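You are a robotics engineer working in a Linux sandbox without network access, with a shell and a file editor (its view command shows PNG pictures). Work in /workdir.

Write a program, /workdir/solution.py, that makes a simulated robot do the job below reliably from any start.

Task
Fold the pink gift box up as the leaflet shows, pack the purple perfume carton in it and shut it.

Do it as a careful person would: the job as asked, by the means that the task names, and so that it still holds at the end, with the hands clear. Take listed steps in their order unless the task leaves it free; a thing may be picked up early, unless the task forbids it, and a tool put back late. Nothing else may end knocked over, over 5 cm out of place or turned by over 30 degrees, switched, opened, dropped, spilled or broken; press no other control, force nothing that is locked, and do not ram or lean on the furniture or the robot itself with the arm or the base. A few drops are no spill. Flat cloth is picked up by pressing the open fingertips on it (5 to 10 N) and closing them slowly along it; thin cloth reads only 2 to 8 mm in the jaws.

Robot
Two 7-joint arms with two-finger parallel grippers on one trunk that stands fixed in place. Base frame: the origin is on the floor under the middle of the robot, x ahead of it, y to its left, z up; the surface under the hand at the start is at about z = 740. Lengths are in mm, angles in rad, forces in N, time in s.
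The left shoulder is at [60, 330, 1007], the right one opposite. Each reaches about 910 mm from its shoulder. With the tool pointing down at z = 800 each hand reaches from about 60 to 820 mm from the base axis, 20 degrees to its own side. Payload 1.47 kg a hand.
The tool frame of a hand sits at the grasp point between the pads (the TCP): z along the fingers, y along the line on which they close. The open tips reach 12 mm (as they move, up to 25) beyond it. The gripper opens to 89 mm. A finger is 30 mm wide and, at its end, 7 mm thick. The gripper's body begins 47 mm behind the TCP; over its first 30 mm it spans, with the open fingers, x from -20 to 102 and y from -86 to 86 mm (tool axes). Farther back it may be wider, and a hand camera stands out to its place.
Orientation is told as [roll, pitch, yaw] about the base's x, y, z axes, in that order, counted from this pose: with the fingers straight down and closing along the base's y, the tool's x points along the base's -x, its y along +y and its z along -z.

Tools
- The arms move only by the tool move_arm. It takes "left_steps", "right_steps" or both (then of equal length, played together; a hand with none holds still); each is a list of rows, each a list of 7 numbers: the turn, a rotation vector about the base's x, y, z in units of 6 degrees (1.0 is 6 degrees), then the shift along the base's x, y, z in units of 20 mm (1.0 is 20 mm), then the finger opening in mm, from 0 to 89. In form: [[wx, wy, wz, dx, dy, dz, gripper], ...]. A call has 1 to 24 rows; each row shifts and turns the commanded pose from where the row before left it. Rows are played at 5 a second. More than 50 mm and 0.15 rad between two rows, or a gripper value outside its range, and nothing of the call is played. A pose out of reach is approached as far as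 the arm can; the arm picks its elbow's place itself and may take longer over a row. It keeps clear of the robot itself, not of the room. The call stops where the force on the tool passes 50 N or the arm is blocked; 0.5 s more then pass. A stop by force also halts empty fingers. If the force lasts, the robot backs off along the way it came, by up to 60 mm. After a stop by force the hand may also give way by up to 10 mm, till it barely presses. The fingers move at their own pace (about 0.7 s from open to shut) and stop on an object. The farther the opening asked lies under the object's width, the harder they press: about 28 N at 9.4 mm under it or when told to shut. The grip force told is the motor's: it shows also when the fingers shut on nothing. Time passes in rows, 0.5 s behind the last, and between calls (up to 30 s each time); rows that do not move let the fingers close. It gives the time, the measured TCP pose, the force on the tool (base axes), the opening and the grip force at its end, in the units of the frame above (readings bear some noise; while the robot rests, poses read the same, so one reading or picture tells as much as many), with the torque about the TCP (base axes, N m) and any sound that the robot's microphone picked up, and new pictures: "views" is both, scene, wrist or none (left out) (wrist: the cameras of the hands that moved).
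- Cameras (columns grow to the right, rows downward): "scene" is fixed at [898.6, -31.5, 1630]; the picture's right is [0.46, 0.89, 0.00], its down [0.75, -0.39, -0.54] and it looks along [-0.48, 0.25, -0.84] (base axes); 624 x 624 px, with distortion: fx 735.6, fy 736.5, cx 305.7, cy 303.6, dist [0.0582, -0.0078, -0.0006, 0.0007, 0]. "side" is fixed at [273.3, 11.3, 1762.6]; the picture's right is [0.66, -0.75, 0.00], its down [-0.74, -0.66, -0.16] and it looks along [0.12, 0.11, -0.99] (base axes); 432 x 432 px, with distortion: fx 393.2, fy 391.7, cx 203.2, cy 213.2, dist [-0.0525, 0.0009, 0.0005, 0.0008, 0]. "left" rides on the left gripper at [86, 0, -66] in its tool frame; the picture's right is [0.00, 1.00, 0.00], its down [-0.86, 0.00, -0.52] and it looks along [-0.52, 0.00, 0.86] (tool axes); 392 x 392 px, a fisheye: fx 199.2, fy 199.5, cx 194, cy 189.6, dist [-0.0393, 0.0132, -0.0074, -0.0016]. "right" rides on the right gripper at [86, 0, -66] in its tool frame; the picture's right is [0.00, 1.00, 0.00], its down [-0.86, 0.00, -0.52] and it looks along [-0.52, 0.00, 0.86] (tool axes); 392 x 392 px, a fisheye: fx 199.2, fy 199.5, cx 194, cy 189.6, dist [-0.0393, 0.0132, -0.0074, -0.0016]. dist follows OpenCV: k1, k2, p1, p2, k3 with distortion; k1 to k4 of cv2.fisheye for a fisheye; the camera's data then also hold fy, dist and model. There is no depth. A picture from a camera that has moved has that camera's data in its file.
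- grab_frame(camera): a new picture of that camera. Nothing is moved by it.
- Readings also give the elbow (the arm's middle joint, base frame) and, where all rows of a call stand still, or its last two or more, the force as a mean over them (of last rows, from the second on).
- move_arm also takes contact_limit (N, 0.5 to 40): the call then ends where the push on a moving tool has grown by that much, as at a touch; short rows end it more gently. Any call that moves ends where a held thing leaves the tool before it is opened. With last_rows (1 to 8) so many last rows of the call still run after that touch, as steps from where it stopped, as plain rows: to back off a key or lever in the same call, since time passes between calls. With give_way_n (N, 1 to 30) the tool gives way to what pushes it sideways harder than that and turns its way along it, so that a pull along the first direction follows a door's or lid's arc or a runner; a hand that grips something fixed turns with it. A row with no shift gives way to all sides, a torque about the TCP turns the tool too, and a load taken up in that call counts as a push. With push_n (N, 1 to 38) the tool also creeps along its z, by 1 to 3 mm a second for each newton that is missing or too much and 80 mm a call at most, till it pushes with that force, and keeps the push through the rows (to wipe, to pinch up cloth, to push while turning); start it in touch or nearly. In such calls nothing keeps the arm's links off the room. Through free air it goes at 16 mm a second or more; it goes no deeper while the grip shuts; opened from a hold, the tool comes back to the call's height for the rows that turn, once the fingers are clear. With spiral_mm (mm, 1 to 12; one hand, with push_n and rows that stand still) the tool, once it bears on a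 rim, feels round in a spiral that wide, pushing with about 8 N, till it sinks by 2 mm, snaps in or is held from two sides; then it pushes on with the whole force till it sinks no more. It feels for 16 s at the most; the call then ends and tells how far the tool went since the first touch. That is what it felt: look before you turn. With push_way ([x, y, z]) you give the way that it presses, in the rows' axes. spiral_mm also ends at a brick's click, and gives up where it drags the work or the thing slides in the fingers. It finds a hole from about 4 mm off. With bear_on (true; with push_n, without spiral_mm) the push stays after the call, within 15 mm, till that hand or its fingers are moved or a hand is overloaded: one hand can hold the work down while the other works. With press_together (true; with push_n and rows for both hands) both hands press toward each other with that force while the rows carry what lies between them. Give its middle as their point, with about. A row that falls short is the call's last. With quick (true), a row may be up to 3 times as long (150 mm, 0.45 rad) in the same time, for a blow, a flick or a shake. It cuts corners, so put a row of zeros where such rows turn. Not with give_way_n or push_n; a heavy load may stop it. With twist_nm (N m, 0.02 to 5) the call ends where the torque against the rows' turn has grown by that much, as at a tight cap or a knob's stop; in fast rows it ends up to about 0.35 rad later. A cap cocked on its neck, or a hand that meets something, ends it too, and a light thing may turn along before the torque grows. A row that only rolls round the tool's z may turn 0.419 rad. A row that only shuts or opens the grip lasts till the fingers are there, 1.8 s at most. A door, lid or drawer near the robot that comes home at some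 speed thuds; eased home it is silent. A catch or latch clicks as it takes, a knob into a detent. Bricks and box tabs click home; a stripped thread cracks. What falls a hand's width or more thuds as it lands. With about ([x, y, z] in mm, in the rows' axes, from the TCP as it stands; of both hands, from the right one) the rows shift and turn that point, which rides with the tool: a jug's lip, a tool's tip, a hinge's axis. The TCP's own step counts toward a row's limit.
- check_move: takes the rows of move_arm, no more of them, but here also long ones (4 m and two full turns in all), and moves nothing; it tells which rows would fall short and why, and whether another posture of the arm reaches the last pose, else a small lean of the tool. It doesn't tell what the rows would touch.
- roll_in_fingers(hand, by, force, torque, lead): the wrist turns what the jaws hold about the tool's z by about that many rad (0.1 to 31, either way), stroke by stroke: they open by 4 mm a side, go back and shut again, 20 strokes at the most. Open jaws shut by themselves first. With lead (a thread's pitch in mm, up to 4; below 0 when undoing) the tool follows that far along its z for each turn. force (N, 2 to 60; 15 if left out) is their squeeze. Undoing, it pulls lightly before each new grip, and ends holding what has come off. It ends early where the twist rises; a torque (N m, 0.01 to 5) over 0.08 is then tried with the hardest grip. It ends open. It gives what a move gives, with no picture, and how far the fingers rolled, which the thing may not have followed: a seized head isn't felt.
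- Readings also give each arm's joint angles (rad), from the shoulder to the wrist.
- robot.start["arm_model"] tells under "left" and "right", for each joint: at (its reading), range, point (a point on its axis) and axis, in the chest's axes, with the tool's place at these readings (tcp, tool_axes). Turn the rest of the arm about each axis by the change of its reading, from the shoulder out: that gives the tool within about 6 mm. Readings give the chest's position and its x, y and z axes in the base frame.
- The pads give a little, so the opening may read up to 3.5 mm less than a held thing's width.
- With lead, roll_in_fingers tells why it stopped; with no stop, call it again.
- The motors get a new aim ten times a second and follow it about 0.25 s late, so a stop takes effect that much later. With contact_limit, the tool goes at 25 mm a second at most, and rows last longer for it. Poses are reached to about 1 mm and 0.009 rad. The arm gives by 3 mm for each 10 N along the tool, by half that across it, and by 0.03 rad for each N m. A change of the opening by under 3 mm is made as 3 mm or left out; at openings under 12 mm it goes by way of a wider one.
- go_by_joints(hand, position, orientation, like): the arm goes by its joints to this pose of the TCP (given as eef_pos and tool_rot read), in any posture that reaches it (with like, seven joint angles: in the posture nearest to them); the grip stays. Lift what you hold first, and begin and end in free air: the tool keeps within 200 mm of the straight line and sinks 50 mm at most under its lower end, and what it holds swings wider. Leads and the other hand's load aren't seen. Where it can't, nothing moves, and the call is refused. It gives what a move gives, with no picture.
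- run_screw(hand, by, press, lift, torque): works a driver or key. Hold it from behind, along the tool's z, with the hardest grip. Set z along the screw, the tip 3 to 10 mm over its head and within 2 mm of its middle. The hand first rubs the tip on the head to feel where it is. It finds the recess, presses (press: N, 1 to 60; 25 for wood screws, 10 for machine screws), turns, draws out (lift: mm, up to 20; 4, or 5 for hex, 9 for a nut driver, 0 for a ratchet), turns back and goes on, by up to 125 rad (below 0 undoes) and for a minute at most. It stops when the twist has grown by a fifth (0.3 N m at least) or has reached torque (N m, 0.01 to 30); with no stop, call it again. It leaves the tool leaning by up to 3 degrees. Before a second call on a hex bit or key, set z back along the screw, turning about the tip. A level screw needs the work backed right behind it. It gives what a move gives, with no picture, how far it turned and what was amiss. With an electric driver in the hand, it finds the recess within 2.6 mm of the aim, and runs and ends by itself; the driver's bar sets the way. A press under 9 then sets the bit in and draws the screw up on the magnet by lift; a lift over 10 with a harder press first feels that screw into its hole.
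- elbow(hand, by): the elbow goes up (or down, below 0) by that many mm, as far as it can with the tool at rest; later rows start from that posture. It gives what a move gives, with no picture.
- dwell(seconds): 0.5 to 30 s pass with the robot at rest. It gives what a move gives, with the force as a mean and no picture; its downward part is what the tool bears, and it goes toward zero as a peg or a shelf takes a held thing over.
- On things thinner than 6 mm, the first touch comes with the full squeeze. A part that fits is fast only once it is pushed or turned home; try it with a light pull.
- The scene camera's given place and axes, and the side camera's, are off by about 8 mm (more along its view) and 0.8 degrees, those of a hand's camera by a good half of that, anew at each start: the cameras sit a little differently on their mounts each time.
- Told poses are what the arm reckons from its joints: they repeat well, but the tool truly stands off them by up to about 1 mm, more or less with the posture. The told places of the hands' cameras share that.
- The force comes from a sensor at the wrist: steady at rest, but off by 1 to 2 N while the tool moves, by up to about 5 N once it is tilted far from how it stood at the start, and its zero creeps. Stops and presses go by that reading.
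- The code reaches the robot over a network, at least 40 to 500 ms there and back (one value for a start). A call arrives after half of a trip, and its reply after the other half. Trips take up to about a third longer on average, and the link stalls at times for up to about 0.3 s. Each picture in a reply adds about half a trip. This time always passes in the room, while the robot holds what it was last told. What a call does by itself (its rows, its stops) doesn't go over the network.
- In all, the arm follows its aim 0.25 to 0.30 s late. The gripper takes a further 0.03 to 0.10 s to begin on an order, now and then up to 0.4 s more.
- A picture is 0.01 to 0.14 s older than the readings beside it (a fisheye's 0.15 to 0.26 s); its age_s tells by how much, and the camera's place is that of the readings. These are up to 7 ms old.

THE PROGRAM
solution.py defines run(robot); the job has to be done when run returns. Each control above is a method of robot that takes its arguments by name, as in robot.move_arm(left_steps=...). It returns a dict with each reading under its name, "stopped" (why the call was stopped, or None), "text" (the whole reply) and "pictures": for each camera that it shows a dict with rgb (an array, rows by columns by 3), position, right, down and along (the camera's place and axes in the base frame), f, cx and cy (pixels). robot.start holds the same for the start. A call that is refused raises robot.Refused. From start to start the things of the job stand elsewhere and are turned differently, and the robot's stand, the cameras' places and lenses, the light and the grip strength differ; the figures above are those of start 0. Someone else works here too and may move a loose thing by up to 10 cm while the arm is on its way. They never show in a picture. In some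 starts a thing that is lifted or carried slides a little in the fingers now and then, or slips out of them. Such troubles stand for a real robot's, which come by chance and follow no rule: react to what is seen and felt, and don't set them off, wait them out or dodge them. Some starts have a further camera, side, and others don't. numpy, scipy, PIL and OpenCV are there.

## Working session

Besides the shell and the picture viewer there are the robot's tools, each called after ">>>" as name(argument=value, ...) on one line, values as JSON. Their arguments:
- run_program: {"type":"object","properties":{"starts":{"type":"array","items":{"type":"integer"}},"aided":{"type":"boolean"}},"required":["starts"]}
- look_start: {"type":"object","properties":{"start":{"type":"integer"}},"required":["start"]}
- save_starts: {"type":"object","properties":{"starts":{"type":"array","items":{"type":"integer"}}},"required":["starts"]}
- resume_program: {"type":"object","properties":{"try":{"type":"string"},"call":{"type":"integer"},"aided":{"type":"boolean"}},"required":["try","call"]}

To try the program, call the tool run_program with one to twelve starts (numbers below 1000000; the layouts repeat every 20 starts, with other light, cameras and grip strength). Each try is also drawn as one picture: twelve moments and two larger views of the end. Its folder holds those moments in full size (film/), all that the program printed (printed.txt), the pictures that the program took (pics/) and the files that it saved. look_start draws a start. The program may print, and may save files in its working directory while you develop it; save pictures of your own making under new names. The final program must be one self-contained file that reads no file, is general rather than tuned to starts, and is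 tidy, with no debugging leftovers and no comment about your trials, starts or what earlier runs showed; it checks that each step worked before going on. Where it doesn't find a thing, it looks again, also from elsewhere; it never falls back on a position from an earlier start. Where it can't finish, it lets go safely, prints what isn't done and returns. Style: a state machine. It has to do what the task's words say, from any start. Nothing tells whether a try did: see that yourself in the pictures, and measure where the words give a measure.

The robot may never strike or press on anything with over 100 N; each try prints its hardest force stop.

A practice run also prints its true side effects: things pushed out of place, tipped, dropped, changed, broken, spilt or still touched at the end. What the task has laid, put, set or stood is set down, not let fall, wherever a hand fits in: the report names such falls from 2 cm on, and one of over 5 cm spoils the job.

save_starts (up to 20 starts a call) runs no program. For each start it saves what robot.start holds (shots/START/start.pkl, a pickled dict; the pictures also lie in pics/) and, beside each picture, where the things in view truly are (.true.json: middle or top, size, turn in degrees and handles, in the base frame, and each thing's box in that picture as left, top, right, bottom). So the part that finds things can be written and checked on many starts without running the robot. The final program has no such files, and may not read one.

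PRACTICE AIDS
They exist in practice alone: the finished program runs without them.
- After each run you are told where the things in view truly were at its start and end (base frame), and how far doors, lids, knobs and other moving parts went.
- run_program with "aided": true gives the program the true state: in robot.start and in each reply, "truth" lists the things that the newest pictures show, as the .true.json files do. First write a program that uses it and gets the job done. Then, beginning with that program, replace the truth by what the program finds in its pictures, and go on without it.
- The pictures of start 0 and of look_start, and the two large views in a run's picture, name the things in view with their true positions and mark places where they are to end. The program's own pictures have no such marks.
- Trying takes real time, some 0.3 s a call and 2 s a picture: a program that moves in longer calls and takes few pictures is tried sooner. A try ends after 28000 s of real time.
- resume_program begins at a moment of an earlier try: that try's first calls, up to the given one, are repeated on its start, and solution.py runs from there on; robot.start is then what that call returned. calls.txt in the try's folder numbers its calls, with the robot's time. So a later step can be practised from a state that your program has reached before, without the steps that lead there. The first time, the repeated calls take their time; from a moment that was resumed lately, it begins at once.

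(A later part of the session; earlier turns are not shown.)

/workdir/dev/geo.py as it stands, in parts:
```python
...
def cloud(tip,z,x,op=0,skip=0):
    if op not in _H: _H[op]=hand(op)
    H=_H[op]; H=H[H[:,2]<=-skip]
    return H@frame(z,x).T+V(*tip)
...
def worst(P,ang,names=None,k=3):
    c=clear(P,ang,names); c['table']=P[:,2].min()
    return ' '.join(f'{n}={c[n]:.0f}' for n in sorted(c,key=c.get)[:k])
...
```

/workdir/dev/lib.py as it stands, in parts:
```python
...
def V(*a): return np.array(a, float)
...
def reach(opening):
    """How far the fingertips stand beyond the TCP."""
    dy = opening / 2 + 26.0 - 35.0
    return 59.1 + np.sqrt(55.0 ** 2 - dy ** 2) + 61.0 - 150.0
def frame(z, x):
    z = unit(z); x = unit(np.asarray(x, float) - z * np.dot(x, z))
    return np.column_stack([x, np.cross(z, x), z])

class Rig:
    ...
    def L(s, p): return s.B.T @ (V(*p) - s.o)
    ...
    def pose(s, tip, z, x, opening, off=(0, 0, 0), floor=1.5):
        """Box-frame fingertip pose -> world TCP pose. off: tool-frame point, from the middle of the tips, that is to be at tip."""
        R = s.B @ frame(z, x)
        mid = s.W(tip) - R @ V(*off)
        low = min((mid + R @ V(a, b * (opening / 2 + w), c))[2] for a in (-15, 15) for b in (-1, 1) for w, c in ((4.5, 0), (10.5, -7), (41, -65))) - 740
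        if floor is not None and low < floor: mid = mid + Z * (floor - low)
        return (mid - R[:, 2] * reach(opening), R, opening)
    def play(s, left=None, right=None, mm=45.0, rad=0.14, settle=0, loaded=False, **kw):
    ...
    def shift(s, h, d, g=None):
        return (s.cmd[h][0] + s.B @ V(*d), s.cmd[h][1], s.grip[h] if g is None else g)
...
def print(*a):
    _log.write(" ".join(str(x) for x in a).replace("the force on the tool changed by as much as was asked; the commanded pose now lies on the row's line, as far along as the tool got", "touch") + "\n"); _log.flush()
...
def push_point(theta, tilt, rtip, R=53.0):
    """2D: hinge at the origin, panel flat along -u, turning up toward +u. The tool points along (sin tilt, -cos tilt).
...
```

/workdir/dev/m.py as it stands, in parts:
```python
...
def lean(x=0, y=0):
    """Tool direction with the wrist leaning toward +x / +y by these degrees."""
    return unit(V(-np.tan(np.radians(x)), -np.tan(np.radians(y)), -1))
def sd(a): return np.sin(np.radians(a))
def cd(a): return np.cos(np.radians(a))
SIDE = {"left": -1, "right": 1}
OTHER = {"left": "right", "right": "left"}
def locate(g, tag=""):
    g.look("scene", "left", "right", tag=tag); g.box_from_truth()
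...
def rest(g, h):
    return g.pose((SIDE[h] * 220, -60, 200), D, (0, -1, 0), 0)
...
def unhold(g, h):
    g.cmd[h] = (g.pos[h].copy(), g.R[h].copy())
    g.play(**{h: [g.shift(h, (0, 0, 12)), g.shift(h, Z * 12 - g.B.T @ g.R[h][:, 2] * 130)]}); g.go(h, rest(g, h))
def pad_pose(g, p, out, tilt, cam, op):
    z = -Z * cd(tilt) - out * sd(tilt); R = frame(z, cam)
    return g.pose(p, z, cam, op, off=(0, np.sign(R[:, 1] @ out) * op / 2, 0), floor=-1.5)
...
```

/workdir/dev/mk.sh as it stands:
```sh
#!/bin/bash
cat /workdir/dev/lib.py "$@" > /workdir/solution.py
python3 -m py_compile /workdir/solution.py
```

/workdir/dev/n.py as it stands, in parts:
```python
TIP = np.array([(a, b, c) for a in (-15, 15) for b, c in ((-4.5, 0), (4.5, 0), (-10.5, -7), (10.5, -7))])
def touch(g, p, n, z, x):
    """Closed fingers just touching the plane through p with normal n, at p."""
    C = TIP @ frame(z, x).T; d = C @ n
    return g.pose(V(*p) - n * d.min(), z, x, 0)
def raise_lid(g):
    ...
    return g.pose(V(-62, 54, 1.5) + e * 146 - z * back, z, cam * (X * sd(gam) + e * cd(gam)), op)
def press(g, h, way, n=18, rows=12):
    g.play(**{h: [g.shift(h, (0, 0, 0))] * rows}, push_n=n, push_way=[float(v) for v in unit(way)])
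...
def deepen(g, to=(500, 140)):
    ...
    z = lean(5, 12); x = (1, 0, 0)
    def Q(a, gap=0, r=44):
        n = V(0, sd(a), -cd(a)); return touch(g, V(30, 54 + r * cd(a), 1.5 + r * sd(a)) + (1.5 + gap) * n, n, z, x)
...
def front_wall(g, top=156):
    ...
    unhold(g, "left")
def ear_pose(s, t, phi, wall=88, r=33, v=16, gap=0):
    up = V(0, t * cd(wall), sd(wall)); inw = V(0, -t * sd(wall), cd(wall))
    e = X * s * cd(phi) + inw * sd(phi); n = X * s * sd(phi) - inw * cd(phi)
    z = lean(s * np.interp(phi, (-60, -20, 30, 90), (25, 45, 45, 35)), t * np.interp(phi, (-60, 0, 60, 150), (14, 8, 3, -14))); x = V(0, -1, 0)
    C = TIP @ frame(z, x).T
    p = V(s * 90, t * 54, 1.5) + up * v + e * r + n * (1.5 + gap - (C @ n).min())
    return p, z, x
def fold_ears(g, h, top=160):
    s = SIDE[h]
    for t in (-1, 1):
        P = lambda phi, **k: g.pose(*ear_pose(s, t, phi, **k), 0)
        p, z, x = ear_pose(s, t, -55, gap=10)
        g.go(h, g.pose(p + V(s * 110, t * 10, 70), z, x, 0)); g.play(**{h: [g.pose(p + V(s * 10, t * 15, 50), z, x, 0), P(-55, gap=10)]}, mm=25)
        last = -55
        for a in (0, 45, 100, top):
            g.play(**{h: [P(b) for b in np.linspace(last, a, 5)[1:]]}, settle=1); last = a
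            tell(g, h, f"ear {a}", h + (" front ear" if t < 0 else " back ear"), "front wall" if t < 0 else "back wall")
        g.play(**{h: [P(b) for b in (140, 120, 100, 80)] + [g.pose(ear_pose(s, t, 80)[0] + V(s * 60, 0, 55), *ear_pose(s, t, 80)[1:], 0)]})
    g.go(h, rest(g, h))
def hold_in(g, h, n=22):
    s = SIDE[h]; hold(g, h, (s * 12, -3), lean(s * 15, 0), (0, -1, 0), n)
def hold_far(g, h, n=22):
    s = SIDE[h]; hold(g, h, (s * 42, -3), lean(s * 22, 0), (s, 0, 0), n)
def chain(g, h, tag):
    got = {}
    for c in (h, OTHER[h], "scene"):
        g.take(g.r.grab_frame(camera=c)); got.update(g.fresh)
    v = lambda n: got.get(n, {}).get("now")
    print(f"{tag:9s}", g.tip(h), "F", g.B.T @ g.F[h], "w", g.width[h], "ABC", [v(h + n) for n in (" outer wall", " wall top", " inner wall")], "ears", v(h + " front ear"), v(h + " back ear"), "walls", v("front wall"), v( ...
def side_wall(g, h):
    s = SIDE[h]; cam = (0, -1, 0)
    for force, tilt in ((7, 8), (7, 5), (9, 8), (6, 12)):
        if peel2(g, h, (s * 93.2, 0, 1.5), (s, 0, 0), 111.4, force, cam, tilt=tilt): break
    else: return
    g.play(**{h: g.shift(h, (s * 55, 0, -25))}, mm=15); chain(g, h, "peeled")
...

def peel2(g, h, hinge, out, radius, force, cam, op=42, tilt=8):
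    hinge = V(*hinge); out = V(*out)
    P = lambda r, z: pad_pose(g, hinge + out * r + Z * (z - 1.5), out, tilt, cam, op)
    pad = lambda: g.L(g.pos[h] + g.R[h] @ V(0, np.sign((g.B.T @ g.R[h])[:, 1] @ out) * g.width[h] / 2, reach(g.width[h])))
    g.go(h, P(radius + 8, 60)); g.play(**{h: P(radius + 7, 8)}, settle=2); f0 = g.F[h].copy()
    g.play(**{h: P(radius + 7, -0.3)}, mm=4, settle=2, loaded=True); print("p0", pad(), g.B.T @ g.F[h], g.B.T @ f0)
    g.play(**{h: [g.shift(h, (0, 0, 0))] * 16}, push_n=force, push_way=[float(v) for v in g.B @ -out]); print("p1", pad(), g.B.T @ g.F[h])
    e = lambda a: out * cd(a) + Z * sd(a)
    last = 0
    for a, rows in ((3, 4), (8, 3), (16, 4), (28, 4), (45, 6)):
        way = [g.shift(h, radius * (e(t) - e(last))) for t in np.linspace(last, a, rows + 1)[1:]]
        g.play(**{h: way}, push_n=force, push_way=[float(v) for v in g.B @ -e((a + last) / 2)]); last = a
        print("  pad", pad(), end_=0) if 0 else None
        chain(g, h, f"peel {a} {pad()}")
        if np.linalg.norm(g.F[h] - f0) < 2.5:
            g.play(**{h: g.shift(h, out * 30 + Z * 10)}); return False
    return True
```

```bash
cd /workdir; dev/lg; d=$(ls -d runs/*/ | tail -1); tail -1 $d/calls.txt
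```

```text
/workdir/runs/035_start3/
  >  FW=1 LOW=1 ROW=1 box (array([465.,  60.,   1.]), -89.0, 0)
hold           t=125 R tip[10.3 -4.7  8.8] F[-1.7 -0.4 26. ] w0.0
  > held BW=10 FW=1 LOW=1 ROW=1 box (array([0., 0., 1.]), -89.0, 0)
back 40    [-98.8 152.7  62.4] F [-2.3  2.  -2.7] w 0.0 [38.2, 7.0, 16.7]
back 75    [-99.2 100.7 108.9] F [-0.9  3.5 -0.2] w 0.0 [69.2, 7.8, 17.1]
back 115   [-100.3   20.6  112.6] F [-1.7  2.7 -0.1] w 0.0 [108.8, 7.3, 15.4]
  > back BW=49 LLW=9 lid=1 ROW=0 box (array([ 4. , -2.1,  1. ]), -90.0, 0)
pinch          t=174 L tip[-62.8 149.6 112.3] F[ 0.4  1.3 -0.4] w3.1
  > moved BW=81 FW=1 LFE=1 LLW=3 LOW=1 lid=6 box (array([ 2., -7.,  3.]), -90.0, 1)
  > 140 BW=136 FW=1 LBE=-1 LFE=1 LLW=3 lid=6 box (array([ 1., -2.,  1.]), -90.0, 0)
[ -0.4  -1.8  -9.  160.4 103.1  58.8 -35.4]
  > taken BW=139 FW=1 LBE=-5 LFE=1 LLW=3 lid=2 RBE=-5 box (array([ 1., -1.,  1.]), -90.0, 0)
               t=194 L tip[-62.  -58.4  95.4] F[-1.2 -0.5  1.7] w3.1 R tip[30.1 22.  33. ] F[0.9 2.2 3.6] w0.0
   OFF right 9.4 0.009
  > 158 BW=142 FW=1 LBE=-12 LFE=1 LLW=6 lid=2 RBE=-12 box (array([ 1., -3.,  1.]), -90.0, 0)
               t=197 L tip[-63.7 -71.5  77.1] F[-0.8  1.2 -1.8] w36.0 R tip[29.6 18.9 29.6] F[ 1.5  3.5 10.1] w0.0
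  > pressed BW=148 FW=1 LBE=-27 LFE=1 LLW=6 lid=2 RBE=-27 box (array([ 1., -3.,  1.]), -90.0, 0)
               t=201 L tip[-63.7 -71.4  77.2] F[-0.9  1.2 -1.8] w36.0 R tip[29.1 18.  25. ] F[ 1.3  2.  17.4] w0.0
repinched      t=204 L tip[-61.8 -62.8  89. ] F[-0.6 -0.1 -4.8] w3.1 R tip[29.5 19.2 26.6] F[-1.1  1.9 10.1] w0.0
   OFF right 14.9 0.012
  > upright BW=88 FW=1 LBE=-11 LFE=1 LLW=2 lid=1 RBE=-11 box (array([1., 1., 3.]), -90.0, 1)
  > tipped BW=74 FW=1 LBE=-11 LFE=1 LLW=2 lid=-1 ROW=0 box (array([ 2.,  3., 16.]), -90.0, 13)
tipped         t=227 L tip[-62.2 126.5 128.7] F[ 0.2  1.1 -1. ] w3.1 R tip[  39.5 -150.4   39.9] F[ 0.3 -0.  -0.4] w0.0
{'pink gift box': (array([ 2.,  3., 16.]), 13), 'front wall': (array([  2., -75.,  35.]), None)}
  > laid BW=83 FW=1 LBE=-11 LFE=1 LLW=6 RBE=-11 ROW=0 box (array([ 1.,  1., 13.]), -90.0, 12)
   OFF left 4.9 0.004
hold           t=245 L tip[-21.3  15.1   3.2] F[ 1.1 -0.4 25.7] w0.0 R tip[ 39.9 -88.1   6.2] F[ 0.5 -0.6 -5.2] w0.0
  > pressed BW=82 FW=30 LBE=-11 LFE=1 LLW=6 LOW=1 RBE=-11 ROW=0 box (array([3., 7., 1.]), -88.0, 0)
front 70   [ 39.8 -78.8  37.6] F [ 0.6 -2.7 -3.5] w 0.0 [64.0]
front 100  [ 39.6 -53.9  43.6] F [ 0.9 -4.2 -2.8] w 0.0 [95.6]
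front 130  [ 38.9 -30.9  37.1] F [ 1.6 -3.9  0.2] w 0.0 [125.1]
   OFF right 7.5 0.004
front 156  [ 38.8 -20.1  27.7] F [ 5.8 -9.3  8.9] w 0.0 [143.2]
pressed    [ 38.8 -16.   21.2] F [ 5.2 -3.5 18.9] w 0.0 [153.6, -54.0]
  > front LBE=-11 LFE=-24 LLW=6 RBE=-11 RFE=-24 box (array([-1., -1.,  1.]), -88.0, 0)
167 268.7 s grab_frame
```

```bash
cd /workdir; python3 - <<'EOF'
p='/workdir/dev/n.py'; s=open(p).read()
s=s.replace("def press(g, h, way, n=18, rows=12)","def press(g, h, way, n=27, rows=16)").replace("def Q(a, gap=0, r=44)","def Q(a, gap=0, r=46)")
a=s.index("    z = lean(s * np.interp(phi"); b=s.index("    C = TIP @ frame(z, x).T\n    p = V(s * 90")
s=s[:a]+'''    if t < 0: z = lean(s * np.interp(phi, (-60, -20, 30, 90), (25, 42, 42, 35)), np.interp(phi, (-60, 0, 60, 150), (-14, -8, -6, 2)))
    else: z = lean(s * np.interp(phi, (-60, -20, 30, 80, 130), (38, 45, 50, 50, 35)), np.interp(phi, (-60, 0, 50, 90, 150), (22, 10, 0, -10, -22)))
    x = V(0, -1, 0)
'''+s[b:]
s=s.replace("    for t in (-1, 1):\n        P = lambda phi","    for t in (1, -1):\n        P = lambda phi").replace("def fold_ears(g, h, top=160)","def fold_ears(g, h, top=155)")
a=s.index("def side_wall"); b=s.index("def peel2")
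s=s[:a]+'''def peel3(g, h, s, cam, force=7, op=42, tilt=8):
    out = X * s; P = lambda x, z: pad_pose(g, V(s * x, 0, z), out, tilt, cam, op)
    pad = lambda: g.L(g.pos[h] + g.R[h] @ V(0, np.sign((g.B.T @ g.R[h])[:, 1] @ out) * g.width[h] / 2, reach(g.width[h])))
    g.go(h, P(213, 60)); g.play(**{h: P(212, 8)}, settle=2); f0 = g.F[h].copy()
    g.play(**{h: P(212, -0.3)}, mm=4, settle=2, loaded=True)
    g.play(**{h: [g.shift(h, (0, 0, 0))] * 16}, push_n=force, push_way=[float(v) for v in g.B @ -out]); print("p1", pad(), g.B.T @ g.F[h])
    e = lambda a: out * cd(a) + Z * sd(a); last = 0
    for a, rows, f in ((6, 4, 7), (20, 4, 8), (40, 5, 9), (60, 5, 9)):
        way = [g.shift(h, 55 * (e(t) - e(last))) for t in np.linspace(last, a, rows + 1)[1:]]
        g.play(**{h: way}, push_n=f, push_way=[float(v) for v in g.B @ -e((a + last) / 2)]); last = a
        chain(g, h, f"peel {a} {pad()}")
        if np.linalg.norm(g.F[h] - f0) < 2: break
    g.play(**{h: [g.shift(h, out * 20 + Z * 2), g.shift(h, out * 50 - Z * 5)]}, mm=12); chain(g, h, "peeled")
    return last >= 40
def roll_in(g, h):
    s = SIDE[h]; cam = (0, -1, 0)
    def P(a, r=95):
        tilt = np.interp(a, (20, 90), (38, 8)); u, w = push_point(a, tilt, r, 111.4)
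        return g.pose((s * (93.2 - u), 0, 1.5 + w), lean(s * tilt, 0), cam, 0)
    g.play(**{h: g.pose((s * 218, 0, 20), lean(s * 38, 0), cam, 0)}, settle=2)
    g.play(**{h: [g.pose((s * 212, 0, 6), lean(s * 38, 0), cam, 0), g.pose((s * 188, 0, 6), lean(s * 38, 0), cam, 0)]}, mm=8); chain(g, h, "under")
    g.play(**{h: [P(a) for a in np.linspace(22, 90, 12)]}, settle=1); chain(g, h, "up")
    F = lambda x, z, op: g.pose((s * (x + op / 2), 0, z), D, cam, op)
    g.play(**{h: [F(88, 93, op) for op in (14, 14, 24, 24, 34, 34, 44, 44)]}, settle=1); chain(g, h, "open")
    def Q(b, r=37):
        e = V(-sd(b), cd(b)); n = V(cd(b), sd(b)); c = V(np.interp(b, (0, 90, 180), (93.2, 89, 86.3)), np.interp(b, (0, 90, 180), (61.5, 58, 54.6)))
        p = c + e * r + 1.5 * n
        low = min(V(*k) @ n for k in ((0, 0), (-4.5, 0), (-10.5, 7)))
        return p - n * low
    last = 25
    for b in (60, 90, 120, 145):
        way = []
        for t in np.linspace(last, b, 6)[1:]:
            x, z = Q(t); way.append(F(x, z, float(min(44, round(97 - x))) if t > 100 else 44))
        g.play(**{h: way}, settle=1, loaded=b > 80); last = b; chain(g, h, f"over {b}")
    unhold(g, OTHER[h])
    for op, z in ((22, 17), (15, 15), (0, 15)):
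        g.play(**{h: [F(min(96 - op, 89.75 - op / 2), z, op)] * 2}, settle=3, loaded=True); chain(g, h, f"pinch {op}"); print("   ", g.rep[h + "_grasp_force"])
    g.play(**{h: F(89.75 - 13, 15, 26)}, settle=3); chain(g, h, "let go")
    g.play(**{h: g.shift(h, (0, 0, 100))}); g.go(h, rest(g, h))
'''
open(p,'w').write(s)
EOF
cat > dev/r2.py <<'EOF'
def run(robot):
    g = Rig(robot); locate(g)
    raise_lid(g); locate(g, "back")
    if g.parts["back wall"]["now"] < 35: return
    deepen(g)
    front_wall(g); locate(g, "front")
    for h in ("right", "left"):
        hold_in(g, OTHER[h]); fold_ears(g, h); unhold(g, OTHER[h]); locate(g, "ears")
    print("EARS DONE", g.rep["clock"])
    hold_far(g, "right"); locate(g)
    if any(peel3(g, "left", -1, (0, -1, 0)) for _ in range(3)): roll_in(g, "left")
    locate(g, "side")
EOF
cat > /tmp/s1.py <<'EOF'
exec(open('/workdir/dev/geo.py').read())
src=open('/workdir/dev/n.py').read(); exec(src[:src.index('def touch')]); exec(src[src.index('def ear_pose'):src.index('def fold_ears')])
for t in(1,-1):
  for phi,gap in((-55,10),(-40,0),(-20,0),(0,0),(20,0),(45,0),(70,0),(90,0),(130,0),(155,0)):
    A={'front':94,'back':90,'lid':2,'Rfrontear':-44 if t>0 else max(phi,-44),'Rbackear':max(phi,-44) if t>0 else 85}
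    P=cloud(*ear_pose(1,t,phi,gap=gap)); print(t,phi,worst(P,A,k=3),end=' | ')
EOF
python3 /tmp/s1.py; dev/mk.sh dev/m.py dev/n.py dev/r2.py
```

```text
1 -55 Rwing=-1 Rbackear=6 table=10 | 1 -40 Rbackear=-1 table=11 Rwing=14 | 1 -20 Rbackear=-0 table=11 RA=18 | 1 0 Rbackear=1 RA=12 table=12 | 1 20 Rbackear=1 RA=11 RB=13 | 1 45 Rbackear=0 RA=11 table=14 | 1 70 Rbackear=0 Rwing=10 RA=11 | 1 90 Rbackear=-0 Rwing=10 RA=11 | 1 130 Rbackear=-1 Rfrontear=1 base=10 | 1 155 Rfrontear=-1 Rbackear=-1 front=5 | -1 -55 Rfrontear=10 table=11 front=30 | -1 -40 Rfrontear=-1 table=12 RA=24 | -1 -20 Rfrontear=1 table=12 RA=18 | -1 0 Rfrontear=2 RA=12 table=13 | -1 20 Rfrontear=2 RA=12 table=13 | -1 45 Rfrontear=2 RA=11 table=14 | -1 70 Rfrontear=1 RA=12 table=15 | -1 90 Rfrontear=0 Rbackear=10 RA=12 | -1 130 Rfrontear=-1 Rbackear=8 front=13 | -1 155 Rfrontear=-1 front=8 base=13 | 
```

```bash
cd /workdir && cat dev/lib.py
```

```text
import numpy as np, cv2, json
from scipy.spatial.transform import Rotation as Rot
np.set_printoptions(precision=1, suppress=True, linewidth=170)
R0 = np.diag([-1.0, 1.0, -1.0])
HANDS = ("left", "right")
def V(*a): return np.array(a, float)
def unit(v): v = np.asarray(v, float); return v / np.linalg.norm(v)
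def rot(axis, deg): return Rot.from_rotvec(unit(axis) * np.radians(deg)).as_matrix()
X, Y, Z = np.eye(3)
def reach(opening):
    """How far the fingertips stand beyond the TCP."""
    dy = opening / 2 + 26.0 - 35.0
    return 59.1 + np.sqrt(55.0 ** 2 - dy ** 2) + 61.0 - 150.0
def frame(z, x):
    z = unit(z); x = unit(np.asarray(x, float) - z * np.dot(x, z))
    return np.column_stack([x, np.cross(z, x), z])

class Rig:
    def __init__(s, robot):
        s.r = robot; s.parts = {}; s.n = 0; s.loose = set()
        s.take(robot.start)
        s.cmd = {h: (s.pos[h].copy(), s.R[h].copy()) for h in HANDS}
        s.grip = {h: float(np.clip(round(s.width[h]), 0, 89)) for h in HANDS}
        for h in HANDS:
            if s.grip[h] < 2: s.grip[h] = 0.0
        s.o = V(0, 0, 740); s.B = np.eye(3)
    def take(s, rep):
        s.rep = {**getattr(s, "rep", {}), **rep}
        for l in rep.get("text", "").split("\n"):
            if "sound" in l or "click" in l or "thud" in l or "crack" in l: print("   HEARD", l[:120])
        if "left_eef_pos" in rep:
            s.pos = {h: V(*rep[h + "_eef_pos"]) for h in HANDS}
            s.R = {h: Rot.from_euler("xyz", rep[h + "_tool_rot"]).as_matrix() @ R0 for h in HANDS}
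            s.F = {h: V(*rep[h + "_ft_force"]) for h in HANDS}
            s.width = {h: rep[h + "_grip_width"] for h in HANDS}
        t = rep.get("truth")
        if t:
            s.truth = t
            things = t["things"] if isinstance(t, dict) and "things" in t else t
            s.fresh = {}
            if isinstance(things, dict):
                things = [x for v in things.values() for x in (v["things"] if isinstance(v, dict) else v)]
            for x in things:
                s.fresh[x["name"].replace("pink gift box ", "")] = x
            s.parts.update(s.fresh)
        return rep
    def box_from_truth(s):
        b = s.parts["pink gift box"]; y = np.radians(b["yaw"])
        s.o = V(b["centre"][0], b["centre"][1], 740.0); s.B = rot(Z, b["yaw"])
    def W(s, p): return s.o + s.B @ V(*p)
    def L(s, p): return s.B.T @ (V(*p) - s.o)
    def tip(s, h): return s.L(s.pos[h] + s.R[h][:, 2] * reach(s.width[h]))
    def pose(s, tip, z, x, opening, off=(0, 0, 0), floor=1.5):
        """Box-frame fingertip pose -> world TCP pose. off: tool-frame point, from the middle of the tips, that is to be at tip."""
        R = s.B @ frame(z, x)
        mid = s.W(tip) - R @ V(*off)
        low = min((mid + R @ V(a, b * (opening / 2 + w), c))[2] for a in (-15, 15) for b in (-1, 1) for w, c in ((4.5, 0), (10.5, -7), (41, -65))) - 740
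        if floor is not None and low < floor: mid = mid + Z * (floor - low)
        return (mid - R[:, 2] * reach(opening), R, opening)
    def play(s, left=None, right=None, mm=45.0, rad=0.14, settle=0, loaded=False, **kw):
        ways = {h: w for h, w in (("left", left), ("right", right)) if w}
        for h in ways:
            if isinstance(ways[h], tuple): ways[h] = [ways[h]]
        n = max(len(w) for w in ways.values())
        cur = {h: (*s.cmd[h], s.grip[h]) for h in ways}
        seq = {h: [] for h in ways}
        for i in range(n):
            nxt = {h: w[min(i, len(w) - 1)] for h, w in ways.items()}
            k = 1
            for h in ways:
                k = max(k, int(np.ceil(np.linalg.norm(nxt[h][0] - cur[h][0]) / mm)), int(np.ceil(Rot.from_matrix(nxt[h][1] @ cur[h][1].T).magnitude() / rad)))
            for h in ways:
                w = Rot.from_matrix(nxt[h][1] @ cur[h][1].T).as_rotvec()
                for j in range(1, k + 1):
                    seq[h].append((cur[h][0] + (nxt[h][0] - cur[h][0]) * j / k, Rot.from_rotvec(w * j / k).as_matrix() @ cur[h][1], nxt[h][2]))
            cur = nxt
        for h in ways: seq[h] += [seq[h][-1]] * settle
        total = len(next(iter(seq.values())))
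        for a in range(0, total, 24):
            args = {}
            for h in ways:
                p, R = s.cmd[h]; rows = []
                for q, Q, g in seq[h][a:a + 24]:
                    rows.append([*map(float, Rot.from_matrix(Q @ R.T).as_rotvec() / np.radians(6)), *map(float, (q - p) / 20), float(g)])
                    p, R = q, Q
                args[h + "_steps"] = rows; s.cmd[h] = (p, R); s.grip[h] = g
            k2 = dict(kw)
            if a + 24 < total: k2.pop("views", None)
            rep = s.take(s.r.move_arm(**args, **k2))
            last = a + 24 >= total or rep["stopped"]
            if last and not rep["stopped"] and "push_n" not in kw and not loaded:
                for _ in range(4):
                    if all(np.linalg.norm(s.pos[h] - s.cmd[h][0]) < 2.5 for h in ways): break
                    was = dict(s.pos); s.take(s.r.move_arm(**{h + "_steps": [[0] * 6 + [s.grip[h]]] for h in ways}))
                    if all(np.linalg.norm(s.pos[h] - was[h]) < 0.5 for h in ways): break
            for h in ways:
                e = np.linalg.norm(s.pos[h] - s.cmd[h][0]); er = Rot.from_matrix(s.R[h] @ s.cmd[h][1].T).magnitude()
                if last and (e > 4 or er > 0.06) and "push_n" not in kw and not rep["stopped"] and h not in s.loose: print("   OFF", h, round(e, 1), round(er, 3))
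                if last and (not loaded or rep["stopped"]): s.cmd[h] = (s.pos[h].copy(), s.R[h].copy())
                (s.loose.add if "push_n" in kw else s.loose.discard)(h)
            if rep["stopped"]:
                print("   STOPPED:", rep["stopped"][:110]); break
        return rep
    def extra(s):
        return " | ".join(l for l in s.rep["text"].split("\n") if not l.startswith(("left_", "right_", "chest", "clock")))[:400]
    def shift(s, h, d, g=None):
        return (s.cmd[h][0] + s.B @ V(*d), s.cmd[h][1], s.grip[h] if g is None else g)
    def say(s, tag, *hands):
        print(f"{tag:14s} t={s.rep.get('clock', 0):.0f}", *[f"{h[0].upper()} tip{s.tip(h)} F{s.B.T @ s.F[h]} w{s.width[h]:.1f}" for h in (hands or HANDS)])
    def look(s, *cams, tag=""):
        got = {}
        for c in cams or ("scene",):
            try: s.take(s.r.grab_frame(camera=c))
            except s.r.Refused: continue
            got.update(getattr(s, "fresh", {}))
        short = lambda n: "".join(w[0] for w in n.split()).upper() if n != "lid" else "lid"
        b = got.get("pink gift box")
        print("  >", tag, " ".join(f"{short(n)}={x['now']:.0f}" for n, x in sorted(got.items()) if "now" in x and abs(x["now"]) >= 0.5), "box", (s.L(b["centre"]), b["yaw"], b["tilt"]) if b else None)

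class Arm:
    def __init__(s, model, chest):
        s.q0 = V(*model["at"]); s.lim = np.array(model["range"]); s.pt = np.array(model["point"]) + chest
        s.ax = np.array([unit(a) for a in model["axis"]]); s.tcp = V(*model["tcp"]) + chest
        u, _, vt = np.linalg.svd(np.array(model["tool_axes"]).T); s.T = u @ vt
    def fk(s, q):
        R = np.eye(3); t = np.zeros(3); pts = []; axs = []
        turns = Rot.from_rotvec(s.ax * (q - s.q0)[:, None]).as_matrix()
        for i in range(7):
            pts.append(R @ s.pt[i] + t); axs.append(R @ s.ax[i])
            t = t + R @ (s.pt[i] - turns[i] @ s.pt[i]); R = R @ turns[i]
        return R @ s.tcp + t, R @ s.T, np.array(pts), np.array(axs)
    def ik(s, p, R, q, n=60, pull=0.3):
        q = V(*q)
        for i in range(n):
            a, A, pts, axs = s.fk(q)
            e = np.r_[(p - a) / 300, Rot.from_matrix(R @ A.T).as_rotvec()]
            J = np.vstack([np.cross(axs, a - pts).T / 300, axs.T])
            Ji = J.T @ np.linalg.inv(J @ J.T + 1e-3 * np.eye(6))
            up = np.r_[np.cross(axs[:3], pts[3] - pts[:3])[:, 2] / 300, 0, 0, 0, 0]
            want = up * 2 - np.clip(q - (s.lim[:, 1] - 0.4), 0, 9) * 3 + np.clip((s.lim[:, 0] + 0.4) - q, 0, 9) * 3 - V(0, 0, .15, 0, .05, 0, 0) * q
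            d = Ji @ e + (np.eye(7) - np.linalg.pinv(J) @ J) @ want * (pull if i < n - 8 else 0)
            q = np.clip(q + d * min(1, 0.4 / (np.abs(d).max() + 1e-9)), s.lim[:, 0] + 0.03, s.lim[:, 1] - 0.03)
        return q, np.linalg.norm(e)
    def best(s, p, R):
        out = []
        az = np.arctan2(p[1] - s.pt[0][1], p[0] - s.pt[0][0]) * s.ax[0][2]
        for q7 in (-2, 0, 2):
            q, e = s.ik(p, R, V(az, 0, 0, 1.4, 0, 1.4, q7))
            out.append((e * 1000 - s.fk(q)[2][3][2] / 100 + abs(q[6]) * 0.1, q, e))
        return min(out, key=lambda o: o[0])[1:]

def _arms(s):
    if not hasattr(s, "arm"):
        m = s.r.start.get("arm_model") or __import__("pickle").load(open("/workdir/shots/0/start.pkl", "rb"))["arm_model"]
        s.arm = {h: Arm(m[h], V(0, 0, 1007)) for h in HANDS}
    return s.arm
def _jump(s, h, pose):
    p, R, g = pose
    q, e = _arms(s)[h].best(p, R)
    if e > 0.01: print("   IK poor", h, e, np.round(q, 2))
    s.take(s.r.go_by_joints(hand=h, position=[float(v) for v in p], orientation=[float(v) for v in Rot.from_matrix(R @ R0.T).as_euler("xyz")], like=[float(v) for v in q]))
    if s.rep["stopped"]: print("   JUMP STOPPED", s.rep["stopped"])
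    s.cmd[h] = (p.copy(), R.copy())
    if g != s.grip[h]: s.play(**{h: pose})
Rig.jump = _jump

_log = open("log.txt", "w")
def print(*a):
    _log.write(" ".join(str(x) for x in a).replace("the force on the tool changed by as much as was asked; the commanded pose now lies on the row's line, as far along as the tool got", "touch") + "\n"); _log.flush()
def _bear(s, h, n=20, **kw):
    s.play(**{h: [s.shift(h, (0, 0, 0))] * 8}, push_n=n, bear_on=True, **kw)
Rig.bear = _bear
def _go(s, h, pose):
    """Straight move if the joints allow it, else by joints."""
    arm = _arms(s)[h]; q = V(*s.rep[h + "_joint angles"]) if h + "_joint angles" in s.rep else s.q[h]
    goal, e = arm.best(pose[0], pose[1])
    p0, A = s.cmd[h]; w = Rot.from_matrix(pose[1] @ A.T).as_rotvec(); ok = True
    n = 1 + int(np.linalg.norm(w) / 0.3 + np.linalg.norm(pose[0] - p0) / 100)
    for k in range(1, n + 1):
        q, e = arm.ik(p0 + (pose[0] - p0) * k / n, Rot.from_rotvec(w * k / n).as_matrix() @ A, q, n=12, pull=0.1)
        ok &= e < 0.01
    if ok and np.abs(q - goal).max() < 0.6: s.play(**{h: pose})
    else:
        q0 = s.q[h]; n = 1 + int(np.abs(goal - q0).max() / 0.3)
        s.play(**{h: [(p0 + (pose[0] - p0) * k / n, arm.fk(q0 + (goal - q0) * k / n)[1], pose[2]) for k in range(1, n)] + [pose]})
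Rig.go = _go
_take = Rig.take
def _take2(s, rep):
    if "left_joint angles" in rep: s.q = {h: V(*rep[h + "_joint angles"]) for h in HANDS}
    return _take(s, rep)
Rig.take = _take2
FINGER = np.array([(4.5, 0), (10.5, -7), (10.5, -40), (-10.5, -40), (-10.5, -7), (-4.5, 0)])
def push_point(theta, tilt, rtip, R=53.0):
    """2D: hinge at the origin, panel flat along -u, turning up toward +u. The tool points along (sin tilt, -cos tilt).
    Returns where the tip's middle is when the closed fingers touch the outer face."""
    th, t = np.radians(theta), np.radians(tilt)
    e = V(-np.cos(th), np.sin(th)); n = V(np.sin(th), np.cos(th))
    z = V(np.sin(t), -np.cos(t)); y = V(np.cos(t), np.sin(t))
    P = FINGER[:, :1] * y + FINGER[:, 1:] * z
    P = np.vstack([a + (b - a) * np.linspace(0, 1, 60)[:, None] for a, b in zip(P, np.roll(P, -1, 0))])
    ok = P @ e + rtip <= R
    return e * rtip - n * (1.5 + (P @ n)[ok].max())
```

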